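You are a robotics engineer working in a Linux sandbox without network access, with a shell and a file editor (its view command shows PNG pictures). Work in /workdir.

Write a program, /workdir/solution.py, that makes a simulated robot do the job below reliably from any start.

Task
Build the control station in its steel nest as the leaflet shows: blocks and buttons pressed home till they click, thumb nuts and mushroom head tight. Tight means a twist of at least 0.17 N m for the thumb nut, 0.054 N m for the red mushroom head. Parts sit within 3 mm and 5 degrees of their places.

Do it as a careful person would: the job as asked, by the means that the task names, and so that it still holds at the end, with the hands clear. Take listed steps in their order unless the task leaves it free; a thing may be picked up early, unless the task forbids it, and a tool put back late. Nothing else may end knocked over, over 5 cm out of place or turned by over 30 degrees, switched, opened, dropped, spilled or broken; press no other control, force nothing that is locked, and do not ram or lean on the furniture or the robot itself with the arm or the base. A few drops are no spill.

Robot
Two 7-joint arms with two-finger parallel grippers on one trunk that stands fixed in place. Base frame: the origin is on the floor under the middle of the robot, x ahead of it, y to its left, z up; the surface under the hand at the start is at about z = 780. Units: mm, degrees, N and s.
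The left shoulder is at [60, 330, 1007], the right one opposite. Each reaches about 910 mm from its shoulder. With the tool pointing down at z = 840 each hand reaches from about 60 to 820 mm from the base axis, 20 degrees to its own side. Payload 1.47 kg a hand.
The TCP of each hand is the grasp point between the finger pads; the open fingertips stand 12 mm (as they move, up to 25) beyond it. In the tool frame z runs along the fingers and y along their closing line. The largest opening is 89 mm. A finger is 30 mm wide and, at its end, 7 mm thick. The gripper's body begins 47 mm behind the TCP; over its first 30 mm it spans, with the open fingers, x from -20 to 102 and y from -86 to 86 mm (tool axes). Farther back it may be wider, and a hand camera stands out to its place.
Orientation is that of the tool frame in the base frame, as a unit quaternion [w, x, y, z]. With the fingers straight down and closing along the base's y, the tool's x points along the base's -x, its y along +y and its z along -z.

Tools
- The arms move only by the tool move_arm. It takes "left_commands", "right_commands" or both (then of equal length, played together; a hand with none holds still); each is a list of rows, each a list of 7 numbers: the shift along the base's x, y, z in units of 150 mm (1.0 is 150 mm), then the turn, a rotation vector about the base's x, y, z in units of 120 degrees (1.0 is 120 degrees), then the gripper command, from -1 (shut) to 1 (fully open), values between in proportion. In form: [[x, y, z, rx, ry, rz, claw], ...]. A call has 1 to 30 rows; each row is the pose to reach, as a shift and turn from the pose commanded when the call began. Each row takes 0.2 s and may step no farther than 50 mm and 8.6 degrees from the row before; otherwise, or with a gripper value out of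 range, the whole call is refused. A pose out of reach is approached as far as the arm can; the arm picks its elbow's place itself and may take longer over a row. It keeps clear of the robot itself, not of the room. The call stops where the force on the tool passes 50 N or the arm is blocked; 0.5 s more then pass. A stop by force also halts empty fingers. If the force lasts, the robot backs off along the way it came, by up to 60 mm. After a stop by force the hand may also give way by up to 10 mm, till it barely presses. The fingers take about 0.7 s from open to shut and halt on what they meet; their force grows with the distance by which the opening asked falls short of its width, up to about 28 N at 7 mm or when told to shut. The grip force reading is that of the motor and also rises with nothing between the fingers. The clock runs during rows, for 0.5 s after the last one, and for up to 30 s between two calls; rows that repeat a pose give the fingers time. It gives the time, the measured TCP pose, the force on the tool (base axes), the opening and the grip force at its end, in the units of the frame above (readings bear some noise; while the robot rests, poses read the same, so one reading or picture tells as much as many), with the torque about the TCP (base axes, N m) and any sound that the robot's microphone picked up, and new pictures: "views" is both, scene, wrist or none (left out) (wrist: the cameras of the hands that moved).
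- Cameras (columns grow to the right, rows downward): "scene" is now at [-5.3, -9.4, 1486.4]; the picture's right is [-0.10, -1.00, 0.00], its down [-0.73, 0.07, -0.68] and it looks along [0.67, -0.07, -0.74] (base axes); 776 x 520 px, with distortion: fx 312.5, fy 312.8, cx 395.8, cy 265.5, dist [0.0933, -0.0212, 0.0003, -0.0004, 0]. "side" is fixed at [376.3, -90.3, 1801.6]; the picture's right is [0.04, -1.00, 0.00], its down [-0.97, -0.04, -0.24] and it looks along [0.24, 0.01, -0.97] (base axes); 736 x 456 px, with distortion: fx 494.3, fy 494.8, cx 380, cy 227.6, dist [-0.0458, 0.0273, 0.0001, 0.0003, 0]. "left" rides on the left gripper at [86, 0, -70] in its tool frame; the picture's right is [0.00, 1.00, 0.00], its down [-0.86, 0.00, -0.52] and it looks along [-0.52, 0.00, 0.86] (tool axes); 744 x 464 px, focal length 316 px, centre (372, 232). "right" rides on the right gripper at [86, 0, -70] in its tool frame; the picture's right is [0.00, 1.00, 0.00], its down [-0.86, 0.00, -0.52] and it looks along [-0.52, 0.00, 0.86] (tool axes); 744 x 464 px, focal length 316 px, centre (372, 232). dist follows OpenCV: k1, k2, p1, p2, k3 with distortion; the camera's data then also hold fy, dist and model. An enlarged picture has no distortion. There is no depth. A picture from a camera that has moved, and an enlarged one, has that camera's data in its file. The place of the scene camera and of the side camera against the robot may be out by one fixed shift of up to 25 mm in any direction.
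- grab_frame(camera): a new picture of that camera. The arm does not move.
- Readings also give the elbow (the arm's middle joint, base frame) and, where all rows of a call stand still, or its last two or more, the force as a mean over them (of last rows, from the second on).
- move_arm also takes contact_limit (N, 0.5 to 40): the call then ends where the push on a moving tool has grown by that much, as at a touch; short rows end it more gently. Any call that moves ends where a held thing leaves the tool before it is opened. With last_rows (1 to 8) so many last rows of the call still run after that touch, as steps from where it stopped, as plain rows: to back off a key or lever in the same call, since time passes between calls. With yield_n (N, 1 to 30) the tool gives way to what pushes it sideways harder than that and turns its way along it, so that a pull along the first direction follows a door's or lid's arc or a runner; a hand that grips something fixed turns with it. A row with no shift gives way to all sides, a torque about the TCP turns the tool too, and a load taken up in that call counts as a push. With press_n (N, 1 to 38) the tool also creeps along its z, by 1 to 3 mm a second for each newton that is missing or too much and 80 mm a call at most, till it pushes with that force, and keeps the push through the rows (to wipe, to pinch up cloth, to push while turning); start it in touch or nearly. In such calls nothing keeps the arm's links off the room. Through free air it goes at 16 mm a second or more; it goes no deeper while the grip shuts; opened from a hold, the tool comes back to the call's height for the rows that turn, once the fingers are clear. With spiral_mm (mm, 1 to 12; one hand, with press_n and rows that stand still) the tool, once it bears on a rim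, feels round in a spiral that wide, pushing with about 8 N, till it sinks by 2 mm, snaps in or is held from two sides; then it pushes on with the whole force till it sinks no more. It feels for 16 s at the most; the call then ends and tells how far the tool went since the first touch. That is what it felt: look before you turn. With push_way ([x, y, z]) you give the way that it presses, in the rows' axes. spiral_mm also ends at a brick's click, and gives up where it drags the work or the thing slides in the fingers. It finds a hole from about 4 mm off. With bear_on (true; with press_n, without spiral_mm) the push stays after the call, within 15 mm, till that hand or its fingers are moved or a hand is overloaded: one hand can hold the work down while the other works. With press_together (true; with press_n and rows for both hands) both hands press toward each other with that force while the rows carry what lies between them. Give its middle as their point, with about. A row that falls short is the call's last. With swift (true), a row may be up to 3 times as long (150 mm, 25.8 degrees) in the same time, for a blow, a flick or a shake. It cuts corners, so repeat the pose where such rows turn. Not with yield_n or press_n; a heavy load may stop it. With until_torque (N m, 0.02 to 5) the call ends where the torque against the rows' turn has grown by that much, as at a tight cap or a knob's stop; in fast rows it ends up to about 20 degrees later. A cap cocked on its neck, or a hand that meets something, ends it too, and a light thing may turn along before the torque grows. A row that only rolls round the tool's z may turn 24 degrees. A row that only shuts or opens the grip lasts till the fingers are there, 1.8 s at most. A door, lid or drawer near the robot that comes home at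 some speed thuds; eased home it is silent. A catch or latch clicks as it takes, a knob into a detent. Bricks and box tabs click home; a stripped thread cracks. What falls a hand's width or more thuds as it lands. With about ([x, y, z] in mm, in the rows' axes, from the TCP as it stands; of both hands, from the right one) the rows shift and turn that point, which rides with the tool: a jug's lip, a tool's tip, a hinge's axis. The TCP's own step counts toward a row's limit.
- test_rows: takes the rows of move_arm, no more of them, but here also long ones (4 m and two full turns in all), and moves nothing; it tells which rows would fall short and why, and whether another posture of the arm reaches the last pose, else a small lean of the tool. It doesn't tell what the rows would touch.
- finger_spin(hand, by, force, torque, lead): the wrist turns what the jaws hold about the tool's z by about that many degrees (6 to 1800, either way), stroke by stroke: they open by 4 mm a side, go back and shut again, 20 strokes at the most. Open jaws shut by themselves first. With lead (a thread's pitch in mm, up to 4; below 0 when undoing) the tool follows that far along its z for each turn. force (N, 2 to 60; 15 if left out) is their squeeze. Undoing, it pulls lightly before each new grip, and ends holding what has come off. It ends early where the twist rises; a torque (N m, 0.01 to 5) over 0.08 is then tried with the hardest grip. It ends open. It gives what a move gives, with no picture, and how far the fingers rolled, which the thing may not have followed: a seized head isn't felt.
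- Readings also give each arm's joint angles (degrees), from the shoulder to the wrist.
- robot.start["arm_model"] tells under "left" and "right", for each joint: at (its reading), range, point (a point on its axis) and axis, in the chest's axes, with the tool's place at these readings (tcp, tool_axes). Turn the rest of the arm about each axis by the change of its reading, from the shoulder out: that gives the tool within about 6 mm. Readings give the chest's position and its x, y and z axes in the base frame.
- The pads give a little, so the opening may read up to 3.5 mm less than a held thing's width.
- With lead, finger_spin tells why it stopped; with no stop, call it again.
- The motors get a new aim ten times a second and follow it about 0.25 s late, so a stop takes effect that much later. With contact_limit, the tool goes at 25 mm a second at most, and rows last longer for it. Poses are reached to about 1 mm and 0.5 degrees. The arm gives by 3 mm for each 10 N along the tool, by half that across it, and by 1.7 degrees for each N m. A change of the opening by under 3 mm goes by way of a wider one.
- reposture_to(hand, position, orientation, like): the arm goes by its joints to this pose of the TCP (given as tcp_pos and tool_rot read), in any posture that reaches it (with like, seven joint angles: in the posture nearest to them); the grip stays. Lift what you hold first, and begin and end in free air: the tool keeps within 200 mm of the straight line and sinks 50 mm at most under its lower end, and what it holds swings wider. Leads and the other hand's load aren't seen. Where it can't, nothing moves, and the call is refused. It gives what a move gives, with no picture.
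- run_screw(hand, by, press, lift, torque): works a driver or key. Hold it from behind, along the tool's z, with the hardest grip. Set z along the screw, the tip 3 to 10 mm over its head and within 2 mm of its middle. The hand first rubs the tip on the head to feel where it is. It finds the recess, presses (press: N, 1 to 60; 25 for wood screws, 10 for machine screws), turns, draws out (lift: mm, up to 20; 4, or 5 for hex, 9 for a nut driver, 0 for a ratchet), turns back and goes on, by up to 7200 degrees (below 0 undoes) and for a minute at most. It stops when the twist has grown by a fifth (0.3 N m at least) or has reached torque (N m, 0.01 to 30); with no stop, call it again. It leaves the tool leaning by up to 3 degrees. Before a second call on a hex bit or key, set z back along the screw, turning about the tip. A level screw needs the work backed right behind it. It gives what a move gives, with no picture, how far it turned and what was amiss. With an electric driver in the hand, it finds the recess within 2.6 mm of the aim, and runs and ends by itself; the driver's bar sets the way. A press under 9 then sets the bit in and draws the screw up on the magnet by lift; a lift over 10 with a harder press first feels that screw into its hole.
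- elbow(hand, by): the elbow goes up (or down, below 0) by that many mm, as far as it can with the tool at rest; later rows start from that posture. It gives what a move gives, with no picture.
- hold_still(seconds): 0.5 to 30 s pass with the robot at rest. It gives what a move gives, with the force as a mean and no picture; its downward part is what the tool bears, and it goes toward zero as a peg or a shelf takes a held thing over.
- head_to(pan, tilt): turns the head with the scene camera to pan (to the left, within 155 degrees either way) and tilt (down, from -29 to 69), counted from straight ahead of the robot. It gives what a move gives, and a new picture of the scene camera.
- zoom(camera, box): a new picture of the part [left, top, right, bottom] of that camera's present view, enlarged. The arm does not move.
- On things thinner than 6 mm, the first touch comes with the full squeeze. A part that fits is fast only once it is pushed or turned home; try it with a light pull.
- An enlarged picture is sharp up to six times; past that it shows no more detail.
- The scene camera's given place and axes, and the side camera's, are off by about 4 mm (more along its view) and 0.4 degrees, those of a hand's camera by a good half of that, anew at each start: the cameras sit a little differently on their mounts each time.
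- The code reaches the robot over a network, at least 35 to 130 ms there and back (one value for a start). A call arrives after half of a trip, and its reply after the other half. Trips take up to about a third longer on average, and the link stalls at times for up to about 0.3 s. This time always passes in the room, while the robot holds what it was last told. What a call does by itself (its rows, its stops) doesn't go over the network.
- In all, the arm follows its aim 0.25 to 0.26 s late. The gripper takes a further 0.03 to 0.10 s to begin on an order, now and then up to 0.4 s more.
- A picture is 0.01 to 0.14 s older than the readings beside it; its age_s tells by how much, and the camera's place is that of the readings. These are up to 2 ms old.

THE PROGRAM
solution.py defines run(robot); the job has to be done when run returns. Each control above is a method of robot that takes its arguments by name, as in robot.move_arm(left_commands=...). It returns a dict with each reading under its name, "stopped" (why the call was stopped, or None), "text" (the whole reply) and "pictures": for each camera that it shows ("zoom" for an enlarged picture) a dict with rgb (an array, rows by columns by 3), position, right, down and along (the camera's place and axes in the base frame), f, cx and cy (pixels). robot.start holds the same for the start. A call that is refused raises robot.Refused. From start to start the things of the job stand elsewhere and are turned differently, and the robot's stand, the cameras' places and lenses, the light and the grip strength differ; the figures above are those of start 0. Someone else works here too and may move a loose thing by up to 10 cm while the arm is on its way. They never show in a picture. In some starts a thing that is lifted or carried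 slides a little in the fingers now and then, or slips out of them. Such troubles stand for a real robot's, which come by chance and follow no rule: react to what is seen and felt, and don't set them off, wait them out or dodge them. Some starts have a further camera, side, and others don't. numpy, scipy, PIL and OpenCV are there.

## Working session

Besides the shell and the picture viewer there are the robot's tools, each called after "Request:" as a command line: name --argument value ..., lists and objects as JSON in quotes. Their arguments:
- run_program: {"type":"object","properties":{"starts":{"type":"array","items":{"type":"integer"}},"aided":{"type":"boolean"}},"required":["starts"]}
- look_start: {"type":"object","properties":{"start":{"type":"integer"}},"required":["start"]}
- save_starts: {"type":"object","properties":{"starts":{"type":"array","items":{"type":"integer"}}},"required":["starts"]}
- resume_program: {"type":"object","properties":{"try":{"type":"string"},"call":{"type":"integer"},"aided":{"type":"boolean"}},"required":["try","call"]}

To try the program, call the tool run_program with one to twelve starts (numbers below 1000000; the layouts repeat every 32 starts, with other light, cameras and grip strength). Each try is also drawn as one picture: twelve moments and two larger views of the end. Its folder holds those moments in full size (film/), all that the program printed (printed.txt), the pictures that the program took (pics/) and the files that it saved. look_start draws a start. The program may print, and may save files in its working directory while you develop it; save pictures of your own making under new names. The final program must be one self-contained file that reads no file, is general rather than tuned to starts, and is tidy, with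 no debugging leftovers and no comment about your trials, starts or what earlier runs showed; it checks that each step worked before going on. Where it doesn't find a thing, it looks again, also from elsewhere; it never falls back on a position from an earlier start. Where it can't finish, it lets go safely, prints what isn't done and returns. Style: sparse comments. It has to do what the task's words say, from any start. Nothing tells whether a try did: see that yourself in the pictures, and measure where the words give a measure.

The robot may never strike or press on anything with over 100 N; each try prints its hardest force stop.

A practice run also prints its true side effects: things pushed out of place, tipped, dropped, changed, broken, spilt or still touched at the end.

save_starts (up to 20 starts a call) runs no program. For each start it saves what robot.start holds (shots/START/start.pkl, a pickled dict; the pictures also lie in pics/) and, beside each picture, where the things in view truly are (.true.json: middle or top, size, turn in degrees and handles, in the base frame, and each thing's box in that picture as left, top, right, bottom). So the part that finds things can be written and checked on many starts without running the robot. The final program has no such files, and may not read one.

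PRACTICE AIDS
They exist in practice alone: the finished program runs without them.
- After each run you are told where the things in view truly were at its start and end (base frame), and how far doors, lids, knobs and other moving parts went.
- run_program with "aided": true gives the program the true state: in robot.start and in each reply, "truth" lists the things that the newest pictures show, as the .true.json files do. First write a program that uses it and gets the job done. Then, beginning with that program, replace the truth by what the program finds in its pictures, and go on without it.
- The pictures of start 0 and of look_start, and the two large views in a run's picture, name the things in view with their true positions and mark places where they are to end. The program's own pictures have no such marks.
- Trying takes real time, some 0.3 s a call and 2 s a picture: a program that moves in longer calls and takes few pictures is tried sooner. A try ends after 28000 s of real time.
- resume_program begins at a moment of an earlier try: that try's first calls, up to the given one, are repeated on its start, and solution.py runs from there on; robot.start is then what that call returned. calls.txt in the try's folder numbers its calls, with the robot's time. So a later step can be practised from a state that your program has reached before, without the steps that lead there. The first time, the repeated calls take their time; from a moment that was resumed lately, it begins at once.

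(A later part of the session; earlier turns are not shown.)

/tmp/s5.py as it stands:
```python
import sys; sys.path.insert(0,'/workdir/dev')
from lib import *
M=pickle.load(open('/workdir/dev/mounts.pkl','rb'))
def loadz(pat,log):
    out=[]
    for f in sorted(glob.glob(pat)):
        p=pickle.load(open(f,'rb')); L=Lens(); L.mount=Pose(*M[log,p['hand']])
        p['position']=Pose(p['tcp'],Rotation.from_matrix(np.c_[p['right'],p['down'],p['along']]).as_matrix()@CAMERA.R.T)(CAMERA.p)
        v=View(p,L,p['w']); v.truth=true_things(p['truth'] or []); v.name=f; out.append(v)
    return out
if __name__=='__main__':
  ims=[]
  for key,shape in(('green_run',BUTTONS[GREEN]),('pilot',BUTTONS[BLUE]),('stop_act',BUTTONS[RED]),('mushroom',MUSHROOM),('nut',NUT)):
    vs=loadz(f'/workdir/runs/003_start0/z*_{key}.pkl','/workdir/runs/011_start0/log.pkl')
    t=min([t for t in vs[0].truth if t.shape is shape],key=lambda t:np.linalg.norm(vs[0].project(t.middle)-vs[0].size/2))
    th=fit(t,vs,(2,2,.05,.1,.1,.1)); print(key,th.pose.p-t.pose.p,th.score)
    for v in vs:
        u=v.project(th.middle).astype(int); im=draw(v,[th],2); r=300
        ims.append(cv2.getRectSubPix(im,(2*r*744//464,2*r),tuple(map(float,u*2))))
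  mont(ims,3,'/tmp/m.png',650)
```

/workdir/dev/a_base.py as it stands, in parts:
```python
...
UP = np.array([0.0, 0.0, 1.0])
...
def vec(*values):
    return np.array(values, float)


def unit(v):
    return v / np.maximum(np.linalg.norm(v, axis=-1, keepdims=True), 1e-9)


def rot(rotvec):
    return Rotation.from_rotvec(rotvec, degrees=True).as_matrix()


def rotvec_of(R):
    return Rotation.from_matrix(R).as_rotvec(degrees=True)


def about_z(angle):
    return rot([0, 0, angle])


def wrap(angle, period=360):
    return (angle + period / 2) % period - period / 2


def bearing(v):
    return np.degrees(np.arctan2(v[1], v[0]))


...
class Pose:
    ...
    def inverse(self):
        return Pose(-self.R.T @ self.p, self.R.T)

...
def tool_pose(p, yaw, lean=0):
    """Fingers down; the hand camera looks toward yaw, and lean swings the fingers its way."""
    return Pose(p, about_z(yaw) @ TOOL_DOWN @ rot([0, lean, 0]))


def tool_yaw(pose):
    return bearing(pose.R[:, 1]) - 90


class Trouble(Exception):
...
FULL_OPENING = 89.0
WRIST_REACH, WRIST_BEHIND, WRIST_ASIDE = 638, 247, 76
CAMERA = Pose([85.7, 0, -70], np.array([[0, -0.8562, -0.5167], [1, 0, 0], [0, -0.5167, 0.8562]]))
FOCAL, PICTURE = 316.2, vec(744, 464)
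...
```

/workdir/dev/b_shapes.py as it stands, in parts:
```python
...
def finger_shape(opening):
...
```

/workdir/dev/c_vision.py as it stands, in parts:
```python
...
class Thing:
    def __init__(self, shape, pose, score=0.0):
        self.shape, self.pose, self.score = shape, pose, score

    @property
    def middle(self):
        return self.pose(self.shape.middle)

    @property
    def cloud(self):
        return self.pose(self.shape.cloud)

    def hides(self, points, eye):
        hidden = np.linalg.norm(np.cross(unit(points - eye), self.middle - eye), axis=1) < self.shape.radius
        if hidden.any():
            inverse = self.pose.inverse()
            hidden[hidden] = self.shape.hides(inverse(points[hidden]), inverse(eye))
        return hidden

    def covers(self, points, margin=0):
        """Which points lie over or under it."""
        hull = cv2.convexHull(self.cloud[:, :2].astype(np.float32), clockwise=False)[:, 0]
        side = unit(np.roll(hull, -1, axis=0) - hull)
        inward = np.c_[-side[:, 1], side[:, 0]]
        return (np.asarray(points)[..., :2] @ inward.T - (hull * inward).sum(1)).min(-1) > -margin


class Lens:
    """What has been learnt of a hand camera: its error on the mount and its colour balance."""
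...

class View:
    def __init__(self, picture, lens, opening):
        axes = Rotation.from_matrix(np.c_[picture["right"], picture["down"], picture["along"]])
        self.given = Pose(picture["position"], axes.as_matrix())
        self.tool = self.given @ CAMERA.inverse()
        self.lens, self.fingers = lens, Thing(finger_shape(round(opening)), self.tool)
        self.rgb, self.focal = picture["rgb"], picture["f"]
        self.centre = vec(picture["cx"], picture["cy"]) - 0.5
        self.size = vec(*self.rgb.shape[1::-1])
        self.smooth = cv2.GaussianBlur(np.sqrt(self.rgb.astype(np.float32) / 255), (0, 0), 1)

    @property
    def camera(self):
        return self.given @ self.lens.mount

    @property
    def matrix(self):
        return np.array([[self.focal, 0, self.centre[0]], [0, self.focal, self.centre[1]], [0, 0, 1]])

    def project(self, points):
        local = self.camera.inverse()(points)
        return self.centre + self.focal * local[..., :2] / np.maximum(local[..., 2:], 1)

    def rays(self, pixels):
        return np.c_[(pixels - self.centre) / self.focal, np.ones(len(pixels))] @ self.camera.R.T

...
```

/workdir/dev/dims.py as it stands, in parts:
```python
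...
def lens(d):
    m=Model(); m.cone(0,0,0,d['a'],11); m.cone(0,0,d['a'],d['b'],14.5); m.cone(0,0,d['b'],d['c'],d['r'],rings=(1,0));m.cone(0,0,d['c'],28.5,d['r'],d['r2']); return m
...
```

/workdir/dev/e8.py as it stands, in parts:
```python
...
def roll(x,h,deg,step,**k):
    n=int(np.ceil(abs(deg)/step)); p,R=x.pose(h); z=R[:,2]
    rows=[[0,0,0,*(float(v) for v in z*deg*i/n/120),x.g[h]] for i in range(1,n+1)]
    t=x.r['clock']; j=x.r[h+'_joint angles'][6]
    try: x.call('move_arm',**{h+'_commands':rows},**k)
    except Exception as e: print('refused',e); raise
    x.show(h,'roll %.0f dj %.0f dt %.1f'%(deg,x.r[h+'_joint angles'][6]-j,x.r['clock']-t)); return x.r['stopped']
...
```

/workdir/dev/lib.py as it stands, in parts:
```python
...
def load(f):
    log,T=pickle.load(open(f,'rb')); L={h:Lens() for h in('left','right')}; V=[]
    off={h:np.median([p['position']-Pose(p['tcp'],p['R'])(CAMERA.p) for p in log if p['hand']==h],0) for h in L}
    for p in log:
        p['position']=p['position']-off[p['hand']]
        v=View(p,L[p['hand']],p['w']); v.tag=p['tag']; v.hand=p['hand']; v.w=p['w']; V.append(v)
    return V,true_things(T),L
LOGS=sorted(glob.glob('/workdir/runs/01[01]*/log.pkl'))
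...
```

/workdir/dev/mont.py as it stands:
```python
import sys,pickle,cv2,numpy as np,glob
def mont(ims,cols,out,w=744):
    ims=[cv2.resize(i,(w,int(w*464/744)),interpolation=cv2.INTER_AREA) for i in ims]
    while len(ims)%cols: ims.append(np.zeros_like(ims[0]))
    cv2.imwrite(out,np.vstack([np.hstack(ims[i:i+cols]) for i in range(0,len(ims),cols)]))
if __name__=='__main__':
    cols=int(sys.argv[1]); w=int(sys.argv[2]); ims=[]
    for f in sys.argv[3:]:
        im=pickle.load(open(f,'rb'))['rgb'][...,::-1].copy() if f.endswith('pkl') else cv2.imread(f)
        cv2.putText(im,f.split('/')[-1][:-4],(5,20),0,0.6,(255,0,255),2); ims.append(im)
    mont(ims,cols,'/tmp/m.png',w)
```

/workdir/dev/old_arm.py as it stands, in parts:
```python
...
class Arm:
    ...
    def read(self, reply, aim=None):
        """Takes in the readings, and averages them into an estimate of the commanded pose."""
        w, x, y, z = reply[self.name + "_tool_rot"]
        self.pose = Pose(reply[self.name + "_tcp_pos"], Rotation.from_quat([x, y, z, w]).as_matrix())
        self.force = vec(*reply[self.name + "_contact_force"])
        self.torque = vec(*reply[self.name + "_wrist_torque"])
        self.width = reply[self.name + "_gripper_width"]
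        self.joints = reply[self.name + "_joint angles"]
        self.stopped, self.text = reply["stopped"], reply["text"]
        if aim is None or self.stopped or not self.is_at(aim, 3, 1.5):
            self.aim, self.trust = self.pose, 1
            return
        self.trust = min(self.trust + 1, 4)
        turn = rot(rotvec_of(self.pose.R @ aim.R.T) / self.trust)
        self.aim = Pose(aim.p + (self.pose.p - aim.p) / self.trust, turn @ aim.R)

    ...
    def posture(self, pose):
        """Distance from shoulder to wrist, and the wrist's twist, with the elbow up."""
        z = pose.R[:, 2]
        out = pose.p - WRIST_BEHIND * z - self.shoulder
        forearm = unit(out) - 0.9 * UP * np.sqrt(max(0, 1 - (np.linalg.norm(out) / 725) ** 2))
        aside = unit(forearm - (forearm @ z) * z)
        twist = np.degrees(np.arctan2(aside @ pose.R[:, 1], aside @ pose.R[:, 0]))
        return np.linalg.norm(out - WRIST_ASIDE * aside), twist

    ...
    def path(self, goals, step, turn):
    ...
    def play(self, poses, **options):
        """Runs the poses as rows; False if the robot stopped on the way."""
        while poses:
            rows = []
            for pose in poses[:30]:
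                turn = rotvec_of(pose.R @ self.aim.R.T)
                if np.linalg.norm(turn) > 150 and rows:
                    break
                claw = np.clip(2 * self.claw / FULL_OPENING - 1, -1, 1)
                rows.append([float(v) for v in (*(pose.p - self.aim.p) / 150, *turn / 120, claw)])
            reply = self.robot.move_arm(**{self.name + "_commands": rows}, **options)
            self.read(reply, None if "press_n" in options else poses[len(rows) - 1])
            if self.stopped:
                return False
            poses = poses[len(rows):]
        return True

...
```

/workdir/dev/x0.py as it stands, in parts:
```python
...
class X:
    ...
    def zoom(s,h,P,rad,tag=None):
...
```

```bash
cd /workdir; cat > /tmp/s8.py <<'E'
import sys; sys.path.insert(0,'/workdir/dev')
from lib import *
for f in LOGS[:4]:
    log,T=pickle.load(open(f,'rb'))
    for h in('left','right'):
        d=[]
        for p in log:
            if p['hand']==h:
                R=Rotation.from_matrix(np.c_[p['right'],p['down'],p['along']]).as_matrix()@CAMERA.R.T
                d.append(np.r_[p['position']-Pose(p['tcp'],R)(CAMERA.p),rotvec_of(R@p['R'].T)])
        print(h,np.mean(d,0),np.std(d,0),np.abs(d-np.mean(d,0)).max(0))
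print({k:v for k,v in log[0].items() if k!='rgb'})
s=pickle.load(open('/workdir/shots/3/start.pkl','rb')); print([k for k in s]); print(s['chest position'], s['arm_model']['left']['point'][0], s['arm_model']['left']['range'])
for i in range(16):
    s=pickle.load(open(f'/workdir/shots/{i}/start.pkl','rb')); print(i,s['chest position'],s['left_tcp_pos'],s['right_tcp_pos'],s['left_joint angles'][6],s['right_joint angles'][6])
E
python3 /tmp/s8.py; cat runs/012_start11/printed.txt | cut -c1-220 | sed -n 1,60p
```

```text
left [-0.09  0.37  0.17 -0.08 -0.04  0.08] [0.25 0.21 0.29 0.06 0.07 0.05] [0.45 0.49 0.94 0.12 0.14 0.13]
right [-0.31  1.49  1.79 -0.07 -0.04  0.06] [0.22 0.13 0.45 0.05 0.05 0.05] [0.43 0.32 1.05 0.1  0.14 0.11]
left [ 0.38 -0.07  0.26 -0.03  0.03 -0.04] [0.18 0.23 0.36 0.06 0.06 0.05] [0.29 0.59 1.24 0.1  0.18 0.12]
right [ 1.46 -0.19  1.84 -0.06  0.06 -0.06] [0.21 0.21 0.33 0.06 0.05 0.05] [0.43 0.38 1.1  0.13 0.1  0.09]
left [-0.07  0.25 -0.03 -0.1  -0.01 -0.04] [0.18 0.21 0.31 0.05 0.05 0.05] [0.45 0.64 0.74 0.1  0.1  0.09]
right [-0.08  1.46  1.8  -0.08 -0.03 -0.04] [0.13 0.16 0.26 0.06 0.04 0.04] [0.31 0.3  0.5  0.16 0.1  0.08]
left [-0.17 -0.46  0.22 -0.11 -0.04 -0.  ] [0.21 0.18 0.47 0.07 0.06 0.05] [0.47 0.51 1.26 0.13 0.15 0.09]
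right [-0.97 -1.34  1.74 -0.09 -0.02 -0.03] [0.13 0.25 0.41 0.04 0.06 0.04] [0.29 0.48 0.88 0.09 0.19 0.09]
{'position': array([ 528.9,  563.8, 1168.2]), 'right': array([ 1., -0.,  0.]), 'down': array([-0.  , -0.85,  0.52]), 'along': array([ 0.  , -0.52, -0.85]), 'f': 507.1, 'cx': 372.0, 'cy': 372.0, 'age_s': 0.046, 'tag': 'survey', 'hand': 'left', 'tcp': array([ 529.7,  477.7, 1099.4]), 'R': array([[ 0.  ,  1.  ,  0.  ],
       [ 1.  , -0.  , -0.01],
       [-0.01,  0.  , -1.  ]]), 'w': 88.9, 'joints': [-19.2, 3.1, 1.7, 91.6, 0.3, 85.2, 72.3]}
['stopped', 'text', 'clock', 'left_tcp_pos', 'left_tool_rot', 'left_contact_force', 'left_wrist_torque', 'left_gripper_width', 'left_grip_force', 'left_joint angles', 'left_elbow', 'right_tcp_pos', 'right_tool_rot', 'right_contact_force', 'right_wrist_torque', 'right_gripper_width', 'right_grip_force', 'right_joint angles', 'right_elbow', 'chest position', 'chest axes', 'head pan, tilt', 'pictures', 'arm_model']
[-0.0, -0.1, 1006.8] [60.0, 330.0, 0.0] [[-175.0, 175.0], [-116.0, 118.0], [-175.0, 175.0], [-3.0, 181.0], [-175.0, 175.0], [-95.0, 178.0], [-175.0, 175.0]]
0 [-0.2, -0.0, 1007.0] [387.7, 56.4, 1052.5] [388.3, -251.7, 1057.6] -140.9 -139.0
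1 [-0.1, 0.0, 1007.3] [442.4, 135.9, 1024.6] [410.6, -213.5, 1073.1] -144.7 -139.2
2 [0.0, -0.0, 1007.0] [364.9, 142.2, 1100.4] [388.7, -251.4, 1095.1] -138.9 -139.2
3 [-0.0, -0.1, 1006.8] [406.7, 220.9, 1086.7] [365.6, -140.7, 1099.8] -156.7 -139.8
4 [-0.1, 0.0, 1006.9] [376.6, 107.5, 1084.9] [398.3, -235.4, 1043.5] -143.9 -138.4
5 [-0.0, 0.1, 1007.0] [389.3, 41.9, 1100.8] [415.0, -346.5, 1055.1] -138.6 156.5
6 [0.1, 0.1, 1006.8] [416.8, 201.1, 1053.0] [420.7, -192.9, 1023.7] -155.1 -138.8
7 [0.1, -0.0, 1007.2] [389.5, 249.7, 1070.9] [374.4, -114.5, 1072.9] -134.2 -140.0
8 [-0.1, 0.1, 1006.9] [398.2, 235.9, 1093.8] [382.5, -84.0, 1100.5] -139.1 -141.3
9 [0.2, 0.1, 1007.0] [401.5, 230.2, 1067.1] [382.2, -84.6, 1115.3] -135.2 -141.4
10 [0.0, 0.1, 1007.2] [352.9, 169.7, 1122.3] [475.7, -636.1, 1028.4] -138.1 142.2
11 [-0.0, -0.1, 1006.9] [353.7, 168.0, 1110.5] [366.9, -136.9, 1115.7] -139.0 -139.9
12 [0.1, -0.0, 1006.9] [402.2, 229.2, 1106.5] [375.9, -109.9, 1082.5] -144.8 -140.4
13 [-0.0, 0.0, 1007.1] [371.4, 124.1, 1127.0] [388.9, -250.5, 1081.3] -141.5 -139.0
14 [0.1, -0.0, 1007.2] [291.0, 657.2, 1046.3] [376.3, -108.8, 1112.2] 129.4 -139.9
15 [0.1, -0.1, 1007.1] [444.9, 260.1, 1050.8] [359.4, -155.5, 1119.0] -151.1 -137.9
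exact2 t 11.2 [662.2  35.7 816.4] yaw 89.8 z [-0.006  0.003] F [0.5, 0.3, 0.2] T [0.02, 0.02, 0.0] w 44.1 0.1 
grip t 12.6 [662.3  35.7 816.5] yaw 89.8 z [-0.006  0.003] F [0.1, -0.3, 0.5] T [0.01, 0.0, -0.01] w 28.9 23.4 
up t 14.4 [662.6  36.1 930.2] yaw 89.8 z [-0.006  0.003] F [0.1, -0.7, 0.6] T [0.04, -0.02, 0.02] w 28.9 23.8 
exact2 t 22.1 [580.2 415.1 845.1] yaw 90.1 z [-0.006 -0.   ] F [1.5, -0.4, -0.3] T [0.02, 0.01, 0.03] w 28.9 24.4 
  pr t 23.3 [581.  415.3 842.7] yaw 89.7 z [ 0.001 -0.004] F [0.3, -0.7, -0.1] T [0.0, -0.01, 0.0] w 28.9 24.3 
  pr t 24.5 [581.1 415.1 841.3] yaw 89.7 z [ 0.001 -0.004] F [-0.2, -0.2, -1.3] T [0.0, 0.01, -0.02] w 28.9 23.7 
  pr t 25.7 [581.2 415.4 840.2] yaw 89.7 z [ 0.001 -0.004] F [0.1, -1.0, 0.6] T [0.01, 0.03, 0.04] w 28.9 23.7 
  pr t 26.9 [580.7 416.2 839.3] yaw 89.7 z [-0.    -0.003] F [0.9, 0.3, -0.1] T [-0.01, 0.0, -0.01] w 28.9 24.2 
  pr t 28.1 [580.9 415.2 837. ] yaw 89.7 z [ 0.001 -0.004] F [-0.4, -0.3, -0.1] T [0.0, -0.01, 0.03] w 28.9 24.1 
  pr t 29.3 [581.6 415.4 835.4] yaw 89.7 z [ 0.001 -0.004] F [-0.1, -0.1, 0.0] T [-0.06, -0.04, 0.02] w 28.9 23.7 
  pr t 30.5 [581.7 415.3 834.5] yaw 89.7 z [ 0.001 -0.004] F [-0.9, -0.5, 0.1] T [0.04, 0.03, 0.0] w 28.9 23.5 
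  pr t 31.7 [581.5 415.4 833.7] yaw 89.7 z [ 0.001 -0.004] F [0.9, 0.2, 2.8] T [-0.04, 0.01, -0.03] w 28.9 23.8 
  pr t 32.9 [581.6 415.3 832.8] yaw 89.7 z [-0.001 -0.004] F [-0.6, -0.4, 2.7] T [0.05, 0.09, 0.0] w 28.9 23.7 ['heard: snap']
  pr t 34.1 [581.8 415.3 832.7] yaw 89.7 z [-0.001 -0.004] F [-2.8, -0.6, 8.6] T [0.01, 0.18, 0.05] w 28.9 23.9 
  pr t 35.3 [582.1 415.4 832.7] yaw 89.8 z [-0.001 -0.004] F [-2.5, -0.6, 11.2] T [-0.01, 0.23, -0.01] w 28.9 24.2 
  pr t 36.5 [582.7 415.8 832.7] yaw 89.8 z [-0.001 -0.004] F [-4.4, -1.8, 14.0] T [-0.03, 0.33, 0.02] w 28.9 24.1 
  pr t 37.7 [582.8 415.8 832.7] yaw 89.8 z [-0.    -0.006] F [-3.4, -0.9, 15.0] T [-0.04, 0.29, 0.01] w 28.9 24.1 
  pr t 38.9 [583.5 416.  832.4] yaw 89.8 z [ 0.001 -0.004] F [-4.9, -1.5, 18.7] T [0.0, 0.27, -0.01] w 28.9 23.9 
  pr t 40.1 [584.4 416.  832.4] yaw 89.8 z [ 0.003 -0.006] F [-7.0, -1.4, 20.8] T [-0.05, 0.27, 0.02] w 28.9 24.0 
  pr t 41.3 [585.  416.4 832.5] yaw 89.7 z [ 0.007 -0.004] F [-6.3, -3.0, 22.3] T [-0.05, 0.24, -0.01] w 28.9 24.4 
  pr t 42.5 [586.5 416.8 832.6] yaw 89.7 z [ 0.011 -0.003] F [-4.7, -2.2, 23.4] T [-0.03, 0.19, 0.02] w 28.9 24.1 
  pr t 43.7 [586.6 416.9 832.5] yaw 89.7 z [ 0.014 -0.006] F [-5.9, -3.3, 27.1] T [-0.04, 0.18, -0.01] w 28.9 24.1 
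  pr t 44.9 [586.7 417.  832.4] yaw 89.7 z [ 0.016 -0.004] F [-4.2, -2.7, 28.9] T [-0.05, 0.19, 0.01] w 28.9 23.7 
  pr t 46.1 [586.9 417.1 831. ] yaw 89.7 z [ 0.016 -0.001] F [-5.0, -1.0, 28.2] T [0.0, 0.17, -0.04] w 28.9 23.8 
  pr t 47.3 [587.1 417.2 830.9] yaw 89.7 z [ 0.014 -0.003] F [-5.7, -1.7, 31.1] T [-0.02, 0.23, -0.04] w 28.9 23.7 
[('station cover', [588.0, 418.0, 795.0], -90.0, 0, [784.0, 806.0]), ('blue pilot lens', [588.0, 418.0, 811.0], 76.0, 0, [796.0, 825.0]), ('stop actuator', [585.0, 59.0, 799.0], 76.0, 0, [780.0, 818.0])]
exact2 t 59.4 [584.7  59.  818.7] yaw 89.6 z [0. 0.] F [0.5, 0.4, -0.8] T [0.0, 0.01, 0.0] w 43.8 0.0 
grip t 60.8 [584.7  59.  818.7] yaw 89.6 z [0. 0.] F [0.7, -0.1, -0.4] T [0.05, 0.0, -0.03] w 28.7 24.0 
up t 62.4 [585.8  60.4 930.4] yaw 89.7 z [0. 0.] F [-0.5, 0.5, -1.5] T [-0.05, 0.01, 0.0] w 28.7 23.8 
exact2 t 69.7 [580.2 373.  846.3] yaw 89.9 z [-0.003  0.   ] F [0.0, -1.0, -0.3] T [0.02, -0.03, 0.01] w 28.7 24.0 
  pr t 70.9 [581.8 373.4 844.7] yaw 89.9 z [-0.003  0.   ] F [0.6, -1.4, 0.7] T [0.0, 0.01, 0.0] w 28.7 23.9 
  pr t 72.1 [582.  373.5 844.6] yaw 89.9 z [-0.003  0.   ] F [0.7, 0.6, 2.1] T [0.02, 0.01, 0.04] w 28.7 23.5 
  pr t 73.3 [582.2 373.5 844.5] yaw 89.9 z [-0.004 -0.001] F [-1.3, 0.4, 6.6] T [-0.05, 0.02, 0.0] w 28.7 23.7 
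  pr t 74.5 [582.5 373.7 844.3] yaw 89.8 z [-0.003 -0.003] F [-2.0, -0.3, 7.8] T [-0.09, 0.08, 0.0] w 28.7 24.2 
  pr t 75.7 [582.7 373.9 844.3] yaw 89.8 z [-0.    -0.003] F [-1.9, -1.4, 11.2] T [-0.07, 0.13, 0.0] w 28.7 23.6 
  pr t 76.9 [583.8 374.2 844.4] yaw 89.8 z [-0.001 -0.004] F [-2.0, -1.4, 12.2] T [-0.09, 0.16, -0.04] w 28.7 23.9 
  pr t 78.1 [584.2 374.5 844.2] yaw 89.9 z [ 0.001 -0.001] F [-1.8, -0.8, 14.9] T [-0.05, 0.16, -0.01] w 28.7 25.0 
  pr t 79.3 [584.4 374.8 843.8] yaw 89.8 z [ 0.004 -0.001] F [-0.4, -1.8, 16.3] T [-0.04, 0.12, -0.03] w 28.7 23.8 
  pr t 80.5 [585.  375.  843.6] yaw 89.8 z [ 0.003 -0.003] F [-1.5, 0.0, 17.2] T [-0.03, 0.19, 0.01] w 28.7 24.2 
  pr t 81.7 [585.6 375.  843.5] yaw 89.8 z [ 0.003 -0.003] F [-2.1, -0.2, 19.6] T [0.0, 0.3, -0.03] w 28.7 24.1 
  pr t 82.9 [586.2 375.1 843.3] yaw 90.0 z [ 0.007 -0.004] F [-1.5, 0.8, 21.6] T [-0.02, 0.24, 0.03] w 28.7 24.0 
  pr t 84.1 [582.7 374.2 831.2] yaw 90.0 z [ 0.004 -0.001] F [-2.2, -1.0, 7.4] T [0.04, -0.15, -0.02] w 28.7 23.8 ['heard: snap']
  pr t 85.3 [582.7 374.2 831.2] yaw 90.0 z [ 0.006 -0.003] F [-3.3, -0.3, 12.0] T [0.06, -0.08, -0.04] w 28.7 24.0 
  pr t 86.5 [584.4 374.3 831. ] yaw 90.0 z [ 0.006 -0.003] F [-3.0, -1.3, 13.3] T [0.04, 0.0, -0.02] w 28.7 23.9 
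  pr t 87.7 [584.5 374.4 831. ] yaw 90.0 z [ 0.006 -0.003] F [-3.8, -0.7, 16.5] T [0.02, 0.01, 0.06] w 28.7 23.9 
  pr t 88.9 [584.7 374.4 831. ] yaw 90.0 z [ 0.006 -0.003] F [-4.2, -0.4, 18.6] T [0.0, 0.08, -0.04] w 28.7 23.9 
  pr t 90.1 [584.9 374.4 831. ] yaw 90.0 z [ 0.006 -0.003] F [-6.4, 0.3, 20.2] T [0.02, 0.08, 0.02] w 28.7 24.7 
  pr t 91.3 [585.1 374.4 831.2] yaw 90.2 z [ 0.004 -0.004] F [-6.1, -0.9, 21.5] T [-0.02, 0.15, 0.04] w 28.7 24.0 
  pr t 92.5 [585.3 374.4 831.2] yaw 90.2 z [ 0.006 -0.003] F [-7.0, -0.4, 24.7] T [-0.04, 0.26, -0.03] w 28.7 24.0 
  pr t 93.8 [585.5 374.5 831.2] yaw 90.2 z [ 0.006 -0.003] F [-6.9, 0.1, 26.2] T [0.0, 0.27, 0.02] w 28.7 24.1 
  pr t 95.0 [585.8 374.5 830.8] yaw 90.1 z [ 0.006 -0.006] F [-8.8, -2.4, 30.0] T [-0.02, 0.34, 0.08] w 28.7 23.5 
  pr t 96.2 [586.  374.6 830.7] yaw 90.1 z [ 0.006 -0.006] F [-7.4, -1.6, 30.8] T [0.01, 0.37, 0.02] w 28.7 23.7 
[('station cover', [585.0, 416.0, 795.0], -91.0, 0, [784.0, 806.0]), ('blue pilot lens', [585.0, 416.0, 811.0], 75.0, 0, [796.0, 825.0]), ('stop actuator', [585.0, 374.0, 815.0], 77.0, 0, [796.0, 834.0])]
exact1 t 107.2 [ 464.9 -184.8  816.5] yaw -0.2 z [-0.    -0.004] F [-0.1, -0.1, -0.1] T [0.01, -0.03, -0.01] w 55.7 0.1 
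grip t 108.6 [ 464.9 -184.9  816.4] yaw -0.3 z [-0.002  0.006] F [0.1, 0.3, -0.7] T [-0.03, 0.02, -0.01] w 39.7 24.3 
up t 110.2 [ 463.3 -184.1  929.6] yaw -0.2 z [0.    0.002] F [-0.7, 0.8, -0.1] T [0.02, 0.02, 0.02] w 39.7 24.0 
exact0 t 115.7 [580.  373.  870.6] yaw 90.1 z [-0.004  0.001] F [0.6, 0.1, 0.2] T [-0.01, 0.01, 0.0] w 39.7 24.1 
  pr t 116.8 [579.8 373.1 869.8] yaw 90.0 z [-0.004  0.001] F [0.2, -0.6, 0.4] T [-0.04, -0.05, 0.0] w 39.7 23.7 
  pr t 118.1 [580.1 372.  868.9] yaw 90.0 z [-0.001  0.001] F [0.1, -0.4, -0.9] T [0.0, -0.03, -0.02] w 39.7 24.3 
  pr t 119.3 [580.1 371.9 866.8] yaw 90.0 z [-0.001  0.001] F [0.6, 0.0, 0.1] T [-0.02, 0.02, 0.05] w 39.7 24.1 
```

```bash
cd /workdir; cat > dev/d_arm.py <<'E'


# ---------------------------------------------------------------- arms

class Arm:
    def __init__(self, robot, name):
        self.robot, self.name = robot, name
        self.side = 1 if name == "left" else -1
        self.shoulder = vec(*robot.start["chest position"]) + (60, 330 * self.side, 0)
        self.rest = tool_pose([330, 430 * self.side, 1090], -90 * self.side)
        self.lens, self.camera_offsets = Lens(), []
        self.claw, self.held, self.clicks = FULL_OPENING, None, 0
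        self.read(robot.start)

    def read(self, reply, aim=None):
        """Takes in the readings, and averages them into an estimate of the commanded pose."""
        w, x, y, z = reply[self.name + "_tool_rot"]
        self.pose = Pose(reply[self.name + "_tcp_pos"], Rotation.from_quat([x, y, z, w]).as_matrix())
        self.force = vec(*reply[self.name + "_contact_force"])
        self.torque = vec(*reply[self.name + "_wrist_torque"])
        self.width = reply[self.name + "_gripper_width"]
        self.joints = reply[self.name + "_joint angles"]
        self.stopped = reply["stopped"] or ""
        self.clicks += "snap" in reply["text"] or "click" in reply["text"]
        if aim is None or self.stopped or not self.pose.near(aim, 3, 1.5):
            self.aim, self.trust = self.pose, 1
            return
        self.trust = min(self.trust + 1, 4)
        turn = rot(rotvec_of(self.pose.R @ aim.R.T) / self.trust)
        self.aim = Pose(aim.p + (self.pose.p - aim.p) / self.trust, turn @ aim.R)

    def posture(self, pose):
        """Distance from shoulder to wrist, and the wrist's twist, with the elbow up."""
        z = pose.R[:, 2]
        out = pose.p - WRIST_BEHIND * z - self.shoulder
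        forearm = unit(out) - 0.9 * UP * np.sqrt(max(0, 1 - (np.linalg.norm(out) / 725) ** 2))
        aside = unit(forearm - (forearm @ z) * z)
        twist = np.degrees(np.arctan2(aside @ pose.R[:, 1], aside @ pose.R[:, 0]))
        return np.linalg.norm(out - WRIST_ASIDE * aside), twist

    def strain(self, pose):
        """Zero for an easy pose, infinite for one out of reach."""
        stretch, twist = self.posture(pose)
        if not 200 < stretch < WRIST_REACH or abs(twist) > MOST_TWIST or pose.p[0] < 280:
            return np.inf
        return max(0, stretch - 595) / 10 + max(0, abs(twist) - 130) / 20

    def unwound_yaw(self, pose, twist):
        nominal = twist + 180 + bearing(pose.p - self.shoulder)
        return nominal + wrap(tool_yaw(pose) - nominal)

    def path(self, goals, step=45, turn=8):
        """Poses along straight lines that turn the way the wrist allows."""
        pose, poses = self.aim, []
        yaw = self.unwound_yaw(pose, self.side * self.joints[6])
        for goal in goals:
            small = goal.near(pose, 100, 20)
            swing = wrap(tool_yaw(goal) - yaw) if small else self.unwound_yaw(goal, self.posture(goal)[1]) - yaw
            tilt = rotvec_of(about_z(-swing) @ goal.R @ pose.R.T)
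            count = int(1 + max(np.linalg.norm(goal.p - pose.p) / step, (abs(swing) + np.linalg.norm(tilt)) / turn))
            for t in np.arange(1, count + 1) / count:
                poses.append(Pose(pose.p + t * (goal.p - pose.p), about_z(t * swing) @ rot(t * tilt) @ pose.R))
            pose, yaw = goal, yaw + swing
        return poses

    def send(self, shifts, aim=None, **options):
        claw = float(np.clip(2 * self.claw / FULL_OPENING - 1, -1, 1))
        rows = [[float(v) for v in vec(*shift) / ROW_UNITS] + [claw] for shift in shifts]
        self.read(self.robot.move_arm(**{self.name + "_commands": rows}, **options), aim)
        if "left the tool" in self.stopped:
            raise Trouble("it slipped out of the fingers")

    def play(self, poses, **options):
        """Runs the poses as rows; False if the robot stopped on the way."""
        while poses:
            shifts = []
            for pose in poses[:30]:
                turn = rotvec_of(pose.R @ self.aim.R.T)
                if np.linalg.norm(turn) > 150 and shifts:
                    break
                shifts.append((*pose.p - self.aim.p, *turn))
            self.send(shifts, poses[len(shifts) - 1], **options)
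            if self.stopped:
                return False
            poses = poses[len(shifts):]
        return True

    def move(self, *goals, step=45):
        brisk = self.held is None and step == 45
        poses = self.path(goals, 60, 16) if brisk else self.path(goals, step)
        if not self.play(poses + poses[-1:], swift=brisk):
            raise Trouble("the arm was stopped: " + self.stopped)

    def settle(self, goal, mm=0.35, tries=4):
        for _ in range(tries):
            self.move(goal, step=20)
            if np.linalg.norm((self.pose.p - goal.p)[:2]) < mm:
                break

    def feel(self, goal, force):
        """Moves till it touches something; True if it did."""
        return not self.play(self.path([goal], 5), contact_limit=force)

    def press(self, force, rows=6, **options):
        self.send([[0] * 6] * rows, press_n=force, push_way=[0, 0, -1], **options)

    def grip(self, opening):
        self.claw = opening
        self.send([[0] * 6], self.aim)

    def roll(self, degrees, step=23.5, **options):
        count = int(np.ceil(abs(degrees) / step))
        turns = np.outer(np.linspace(0, degrees, count + 1)[1:], self.aim.R[:, 2])
        self.send([(0, 0, 0, *turn) for turn in turns], self.aim @ Pose(R=about_z(degrees)), **options)

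    def take_posture(self, pose):
        x, y, z, w = Rotation.from_matrix(pose.R).as_quat()
        like = [-self.side * bearing(pose.p - self.shoulder), 0, 0, 110, 0, 65, self.side * self.posture(pose)[1]]
        self.read(self.robot.reposture_to(hand=self.name, position=pose.p.tolist(),
                                          orientation=[float(v) for v in (w, x, y, z)], like=[float(v) for v in like]))

    def view(self, box):
        picture = self.robot.zoom(camera=self.name, box=[int(round(v)) for v in box])["pictures"]["zoom"]
        self.camera_offsets.append(picture["position"] - self.pose(CAMERA.p))
        return View(picture, self.lens, self.width, self.camera_offsets)

    def look(self, *things, margin=14):
        """An enlarged picture that holds the things."""
        points = np.vstack([thing.cloud for thing in things])
        local = (self.pose @ CAMERA @ self.lens.mount).inverse()(points)
        pixels = PICTURE / 2 + FOCAL * local[:, :2] / np.maximum(local[:, 2:], 20)
        low, high = np.clip(pixels.min(0) - margin, 0, PICTURE), np.clip(pixels.max(0) + margin, 0, PICTURE)
        half = PICTURE / 2 * np.clip(((high - low) / PICTURE).max(), 1 / 4, 1)
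        middle = np.clip((low + high) / 2, half, PICTURE - half)
        return self.view([*(middle - half), *(middle + half)])
E
python3 - <<'E'
s=open('/workdir/dev/a_base.py').read()
s=s.replace('''    @property
    def yaw(self):''','''    def near(self, other, mm, degrees):
        return np.linalg.norm(self.p - other.p) < mm and np.linalg.norm(rotvec_of(self.R @ other.R.T)) < degrees

    @property
    def yaw(self):''')
s=s.replace("WRIST_REACH, WRIST_BEHIND, WRIST_ASIDE = 638, 247, 76\n","ROW_UNITS = vec(150, 150, 150, 120, 120, 120)\nWRIST_REACH, WRIST_BEHIND, WRIST_ASIDE, MOST_TWIST = 636, 247, 76, 160\n")
open('/workdir/dev/a_base.py','w').write(s)
s=open('/workdir/dev/c_vision.py').read()
old=s[s.index("class View:"):s.index("    @property\n    def matrix")]
new='''class View:
    """A hand camera's picture; offsets tell how its given place has differed from the tool's readings."""

    def __init__(self, picture, lens, opening, offsets):
        axes = Rotation.from_matrix(np.c_[picture["right"], picture["down"], picture["along"]])
        self.given = Pose(picture["position"] - np.median(offsets, axis=0), axes.as_matrix())
        self.tool = self.given @ CAMERA.inverse()
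        self.lens, self.fingers = lens, Thing(finger_shape(round(opening)), self.tool)
        self.rgb, self.focal = picture["rgb"], picture["f"]
        self.centre = vec(picture["cx"], picture["cy"]) - 0.5
        self.size = vec(*self.rgb.shape[1::-1])
        self.smooth = cv2.GaussianBlur(np.sqrt(self.rgb.astype(np.float32) / 255), (0, 0), 1)

    @property
    def camera(self):
        return self.given @ self.lens.mount

'''
s=s.replace(old,new)
open('/workdir/dev/c_vision.py','w').write(s)
s=open('/workdir/dev/lib.py').read()
s=s.replace("        p['position']=p['position']-off[p['hand']]\n","").replace("View(p,L[p['hand']],p['w'])","View(p,L[p['hand']],p['w'],[off[p['hand']]])")
open('/workdir/dev/lib.py','w').write(s)
E
sed -i "s/View(p,L,p\['w'\])/View(p,L,p['w'],[np.zeros(3)])/" /tmp/s5.py; cat runs/012_start14/printed.txt | cut -c1-200 | sed -n 14,70p
```

```text
[('station box', [490.0, 416.0, 817.0], -90.0, 0, [784.0, 850.0]), ('thumb nut', [461.0, 96.0, 788.0], 124.0, 0, [780.0, 796.0]), ('thumb nut', [490.0, 336.0, 850.0], -102.0, 0, [842.0, 858.0])]
roll 231 dj -84 dt 4.4 t 42.4 [489.6 335.  867.9] yaw -47.6 z [-0.008  0.001] F [0.2, -0.6, -0.8] T [0.03, -0.02, -0.03] w 31.8 0.1 
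shut t 43.8 [489.7 335.9 867.9] yaw -47.6 z [-0.007  0.003] F [0.2, -1.4, 2.5] T [0.04, -0.08, -0.02] w 24.9 24.6 
j7 -175.3
roll -10 dj 10 dt 0.7 t 45.7 [488.9 335.9 866.3] yaw -37.5 z [-0.008  0.003] F [-0.2, 0.8, 0.1] T [-0.01, -0.04, 0.0] w 31.5 0.1 
sign -1.0
roll -306 dj 303 dt 3.2 t 49.9 [489.8 335.9 866.6] yaw -91.9 z [-0.007  0.002] F [-0.5, -0.9, 0.4] T [-0.01, 0.02, 0.0] w 31.5 0.1 
shut t 51.3 [490.1 335.4 866.8] yaw -91.9 z [-0.007  0.002] F [-0.4, 0.0, 2.0] T [0.01, 0.05, 0.02] w 24.8 25.5 
roll 280 dj -277 dt 3.0 t 54.3 [489.5 335.7 866.3] yaw -12.2 z [-0.008  0.003] F [0.7, 0.2, -0.9] T [-0.02, 0.01, 0.03] w 24.4 25.0 
[('thumb nut', [461.0, 96.0, 788.0], 124.0, 0, [780.0, 796.0]), ('thumb nut', [487.0, 336.0, 849.0], -19.0, 0, [841.0, 857.0])]
roll -280 dj 278 dt 3.0 t 58.6 [489.8 335.8 866.1] yaw -91.5 z [-0.01   0.002] F [-0.2, 0.1, 0.0] T [0.0, 0.01, 0.03] w 32.3 0.0 
shut t 60.0 [489.9 335.4 866. ] yaw -91.5 z [-0.011  0.   ] F [-1.0, 0.3, 2.1] T [-0.02, 0.01, 0.0] w 23.6 25.2 
roll 280 dj -277 dt 3.0 t 63.0 [489.9 335.3 865. ] yaw -11.8 z [-0.012  0.005] F [-0.1, -0.2, 0.0] T [-0.01, 0.0, 0.04] w 23.6 25.0 
[('thumb nut', [461.0, 96.0, 788.0], 124.0, 0, [780.0, 796.0]), ('thumb nut', [489.0, 336.0, 848.0], 61.0, 0, [840.0, 857.0])]
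roll -280 dj 277 dt 3.0 t 67.2 [489.2 335.4 865.3] yaw -91.8 z [-0.014  0.006] F [-0.2, 0.0, -0.8] T [0.0, 0.01, 0.01] w 31.8 0.1 
shut t 68.8 [489.3 335.5 865.2] yaw -91.9 z [-0.014  0.006] F [0.6, -0.4, 2.4] T [0.02, -0.03, 0.02] w 24.0 24.9 
roll 280 dj -277 dt 3.0 t 71.8 [489.  335.7 864.3] yaw -12.1 z [-0.011  0.007] F [0.3, -1.4, -0.3] T [0.04, 0.0, 0.02] w 24.0 25.1 
[('thumb nut', [461.0, 96.0, 788.0], 124.0, 0, [780.0, 796.0]), ('thumb nut', [489.0, 336.0, 848.0], 139.0, 0, [840.0, 856.0])]
roll -280 dj 278 dt 3.0 t 76.1 [489.7 335.5 863.9] yaw -91.8 z [-0.013  0.013] F [-0.2, 0.0, -0.3] T [0.02, 0.02, 0.05] w 32.4 0.1 
shut t 77.5 [489.7 335.5 864.2] yaw -91.9 z [-0.013  0.013] F [0.0, 0.0, 1.3] T [-0.03, -0.02, 0.06] w 25.2 24.7 
roll 280 dj -278 dt 3.0 t 80.5 [489.3 336.  863.7] yaw -12.1 z [-0.013  0.009] F [-0.2, 0.5, -0.2] T [-0.08, -0.03, 0.02] w 25.2 24.5 
[('thumb nut', [461.0, 96.0, 788.0], 124.0, 0, [780.0, 796.0]), ('thumb nut', [489.0, 336.0, 847.0], -142.0, 1, [839.0, 856.0])]
roll -280 dj 277 dt 3.0 t 85.2 [489.9 335.6 863.3] yaw -92.1 z [-0.013  0.007] F [-0.5, -0.8, 0.0] T [0.02, -0.01, -0.04] w 31.4 0.1 
shut t 86.5 [489.8 335.2 863.9] yaw -92.3 z [-0.013  0.007] F [-0.7, 0.0, 2.2] T [0.0, 0.03, 0.0] w 24.9 25.0 
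roll 280 dj -278 dt 3.0 t 89.5 [489.7 335.8 863.1] yaw -12.5 z [-0.011  0.011] F [0.5, 0.2, 0.1] T [-0.03, -0.01, 0.0] w 24.9 24.6 
[('thumb nut', [461.0, 96.0, 788.0], 124.0, 0, [780.0, 796.0]), ('thumb nut', [489.0, 336.0, 846.0], -60.0, 0, [838.0, 854.0])]
roll -280 dj 279 dt 3.0 t 93.8 [490.1 335.6 863. ] yaw -91.5 z [-0.013  0.013] F [-0.4, -0.1, 0.2] T [0.0, 0.01, 0.02] w 31.8 0.0 
shut t 95.2 [490.  335.5 863.1] yaw -91.9 z [-0.01   0.013] F [0.2, -0.1, 2.2] T [0.0, -0.02, 0.02] w 24.1 24.8 
roll 280 dj -278 dt 3.0 t 98.2 [489.  335.3 862.7] yaw -12.1 z [-0.011  0.007] F [0.5, 0.5, 2.5] T [-0.06, -0.07, 0.03] w 24.1 25.3 
[('thumb nut', [461.0, 96.0, 788.0], 124.0, 0, [780.0, 796.0]), ('thumb nut', [488.0, 336.0, 846.0], 22.0, 1, [837.0, 854.0])]
roll -280 dj 278 dt 3.0 t 102.5 [490.  335.9 861.8] yaw -92.0 z [-0.015  0.013] F [0.9, 1.5, -0.1] T [-0.01, 0.02, -0.02] w 32.0 0.1 
shut t 103.9 [489.9 335.5 862. ] yaw -92.0 z [-0.015  0.013] F [-0.5, -0.2, 2.3] T [-0.04, -0.03, 0.03] w 24.2 24.7 
roll 280 dj -278 dt 3.0 t 106.9 [489.5 335.7 861.5] yaw -12.1 z [-0.017  0.014] F [-0.9, -0.4, 0.5] T [-0.04, -0.05, 0.01] w 24.0 24.7 
[('thumb nut', [461.0, 96.0, 788.0], 124.0, 0, [780.0, 796.0]), ('thumb nut', [489.0, 336.0, 845.0], 99.0, 0, [837.0, 853.0])]
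roll -280 dj 278 dt 3.0 t 111.1 [490.2 336.4 861. ] yaw -91.8 z [-0.015  0.013] F [0.1, 0.7, 0.1] T [-0.01, -0.02, 0.02] w 31.8 0.0 
shut t 112.5 [490.4 335.5 860.8] yaw -91.9 z [-0.013  0.013] F [-0.2, 0.6, 1.9] T [0.07, -0.02, 0.01] w 25.0 25.0 
roll 280 dj -225 dt 2.8 t 115.3 [488.8 335.9 860.8] yaw 40.9 z [-0.014  0.014] F [-0.6, 0.3, -0.3] T [-0.01, -0.04, 0.05] w 25.0 24.9 ['stopped in row 11 (left hand): the torque grew by the amount ask
[('thumb nut', [461.0, 96.0, 788.0], 124.0, 0, [780.0, 796.0]), ('thumb nut', [488.0, 336.0, 845.0], -119.0, 1, [836.0, 853.0])]
roll -207 dj 206 dt 2.6 t 119.2 [488.6 335.7 860.5] yaw -111.9 z [-0.016  0.016] F [-0.1, -0.2, -0.5] T [0.02, 0.02, 0.01] w 31.4 0.2 
shut t 120.6 [488.9 335.3 860.5] yaw -112.0 z [-0.016  0.016] F [0.3, 0.4, 0.4] T [-0.01, 0.0, 0.01] w 24.1 25.0 
roll 5 dj -5 dt 0.8 t 121.4 [488.6 335.3 861.1] yaw -117.1 z [-0.015  0.017] F [-0.3, -0.5, 0.4] T [-0.02, 0.02, 0.02] w 24.0 24.7 
roll 5 dj -5 dt 0.8 t 122.2 [488.8 335.4 860.7] yaw -121.9 z [-0.011  0.017] F [-0.6, 0.1, 0.5] T [-0.02, -0.04, 0.02] w 24.0 24.9 
roll 5 dj -5 dt 0.8 t 123.0 [489.  335.4 860.8] yaw -126.9 z [-0.013  0.016] F [-0.4, 0.8, 0.6] T [-0.03, -0.02, 0.14] w 24.0 24.6 
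roll 5 dj -5 dt 0.8 t 123.8 [488.7 335.4 861. ] yaw -131.7 z [-0.021  0.017] F [-1.7, 0.9, 0.8] T [0.02, 0.07, 0.2] w 23.8 25.2 
roll 5 dj -5 dt 0.8 t 124.6 [488.4 335.3 861. ] yaw -136.7 z [-0.02   0.018] F [-0.4, 1.2, 0.2] T [0.02, 0.04, 0.21] w 23.8 25.3 
roll 5 dj -5 dt 0.8 t 125.4 [488.9 335.5 860.9] yaw -141.7 z [-0.018  0.015] F [-0.9, -0.3, 0.2] T [0.02, 0.01, 0.21] w 23.8 24.6 
roll 5 dj -5 dt 0.8 t 126.2 [489.2 335.4 860.7] yaw -146.8 z [-0.015  0.016] F [-0.3, 0.7, -0.5] T [0.01, 0.03, 0.14] w 23.8 24.1 
roll 5 dj -5 dt 0.7 t 126.9 [488.8 336.1 860.7] yaw -151.6 z [-0.013  0.017] F [-0.3, 1.5, 0.1] T [0.09, 0.01, 0.24] w 23.8 24.3 
roll 5 dj -5 dt 0.8 t 127.7 [488.9 336.3 860.7] yaw -156.3 z [-0.018  0.017] F [-0.2, 1.8, 1.0] T [0.0, 0.0, 0.31] w 23.8 24.9 
roll 5 dj -5 dt 0.8 t 128.5 [488.8 336.4 860.7] yaw -161.4 z [-0.017  0.017] F [-1.5, 0.6, -0.5] T [0.01, 0.02, 0.22] w 24.4 24.2 
roll 5 dj -5 dt 0.8 t 129.3 [489.1 336.8 860.7] yaw -166.6 z [-0.015  0.01 ] F [-0.5, 0.9, -0.1] T [0.01, 0.01, 0.21] w 25.0 24.4 
roll 5 dj -5 dt 0.8 t 130.1 [489.2 336.  860.5] yaw -171.8 z [-0.015  0.013] F [-0.5, 1.1, -0.3] T [-0.05, -0.03, 0.15] w 25.0 25.3 
roll 5 dj -5 dt 0.8 t 130.9 [489.2 336.1 860.4] yaw -176.9 z [-0.012  0.016] F [-0.6, 0.3, -0.1] T [-0.03, -0.01, 0.07] w 25.0 25.4 
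roll 5 dj -5 dt 0.9 t 131.8 [488.9 336.  860.7] yaw 177.9 z [-0.018  0.012] F [0.1, -0.8, 0.2] T [-0.04, 0.06, -0.03] w 24.2 25.1 
roll 5 dj -5 dt 0.9 t 132.7 [488.8 336.1 860.3] yaw 173.1 z [-0.015  0.013] F [-0.2, 0.0, 0.5] T [0.01, -0.01, 0.1] w 24.2 24.4 
roll 5 dj -5 dt 0.9 t 133.6 [489.  335.7 860.5] yaw 168.4 z [-0.015  0.014] F [0.0, 0.7, -0.2] T [-0.04, 0.04, 0.32] w 24.2 25.1 
roll 5 dj -5 dt 0.8 t 134.4 [489.2 335.1 860.9] yaw 163.4 z [-0.014  0.016] F [-1.0, 1.0, -0.8] T [0.02, 0.02, 0.3] w 24.3 24.9 
```

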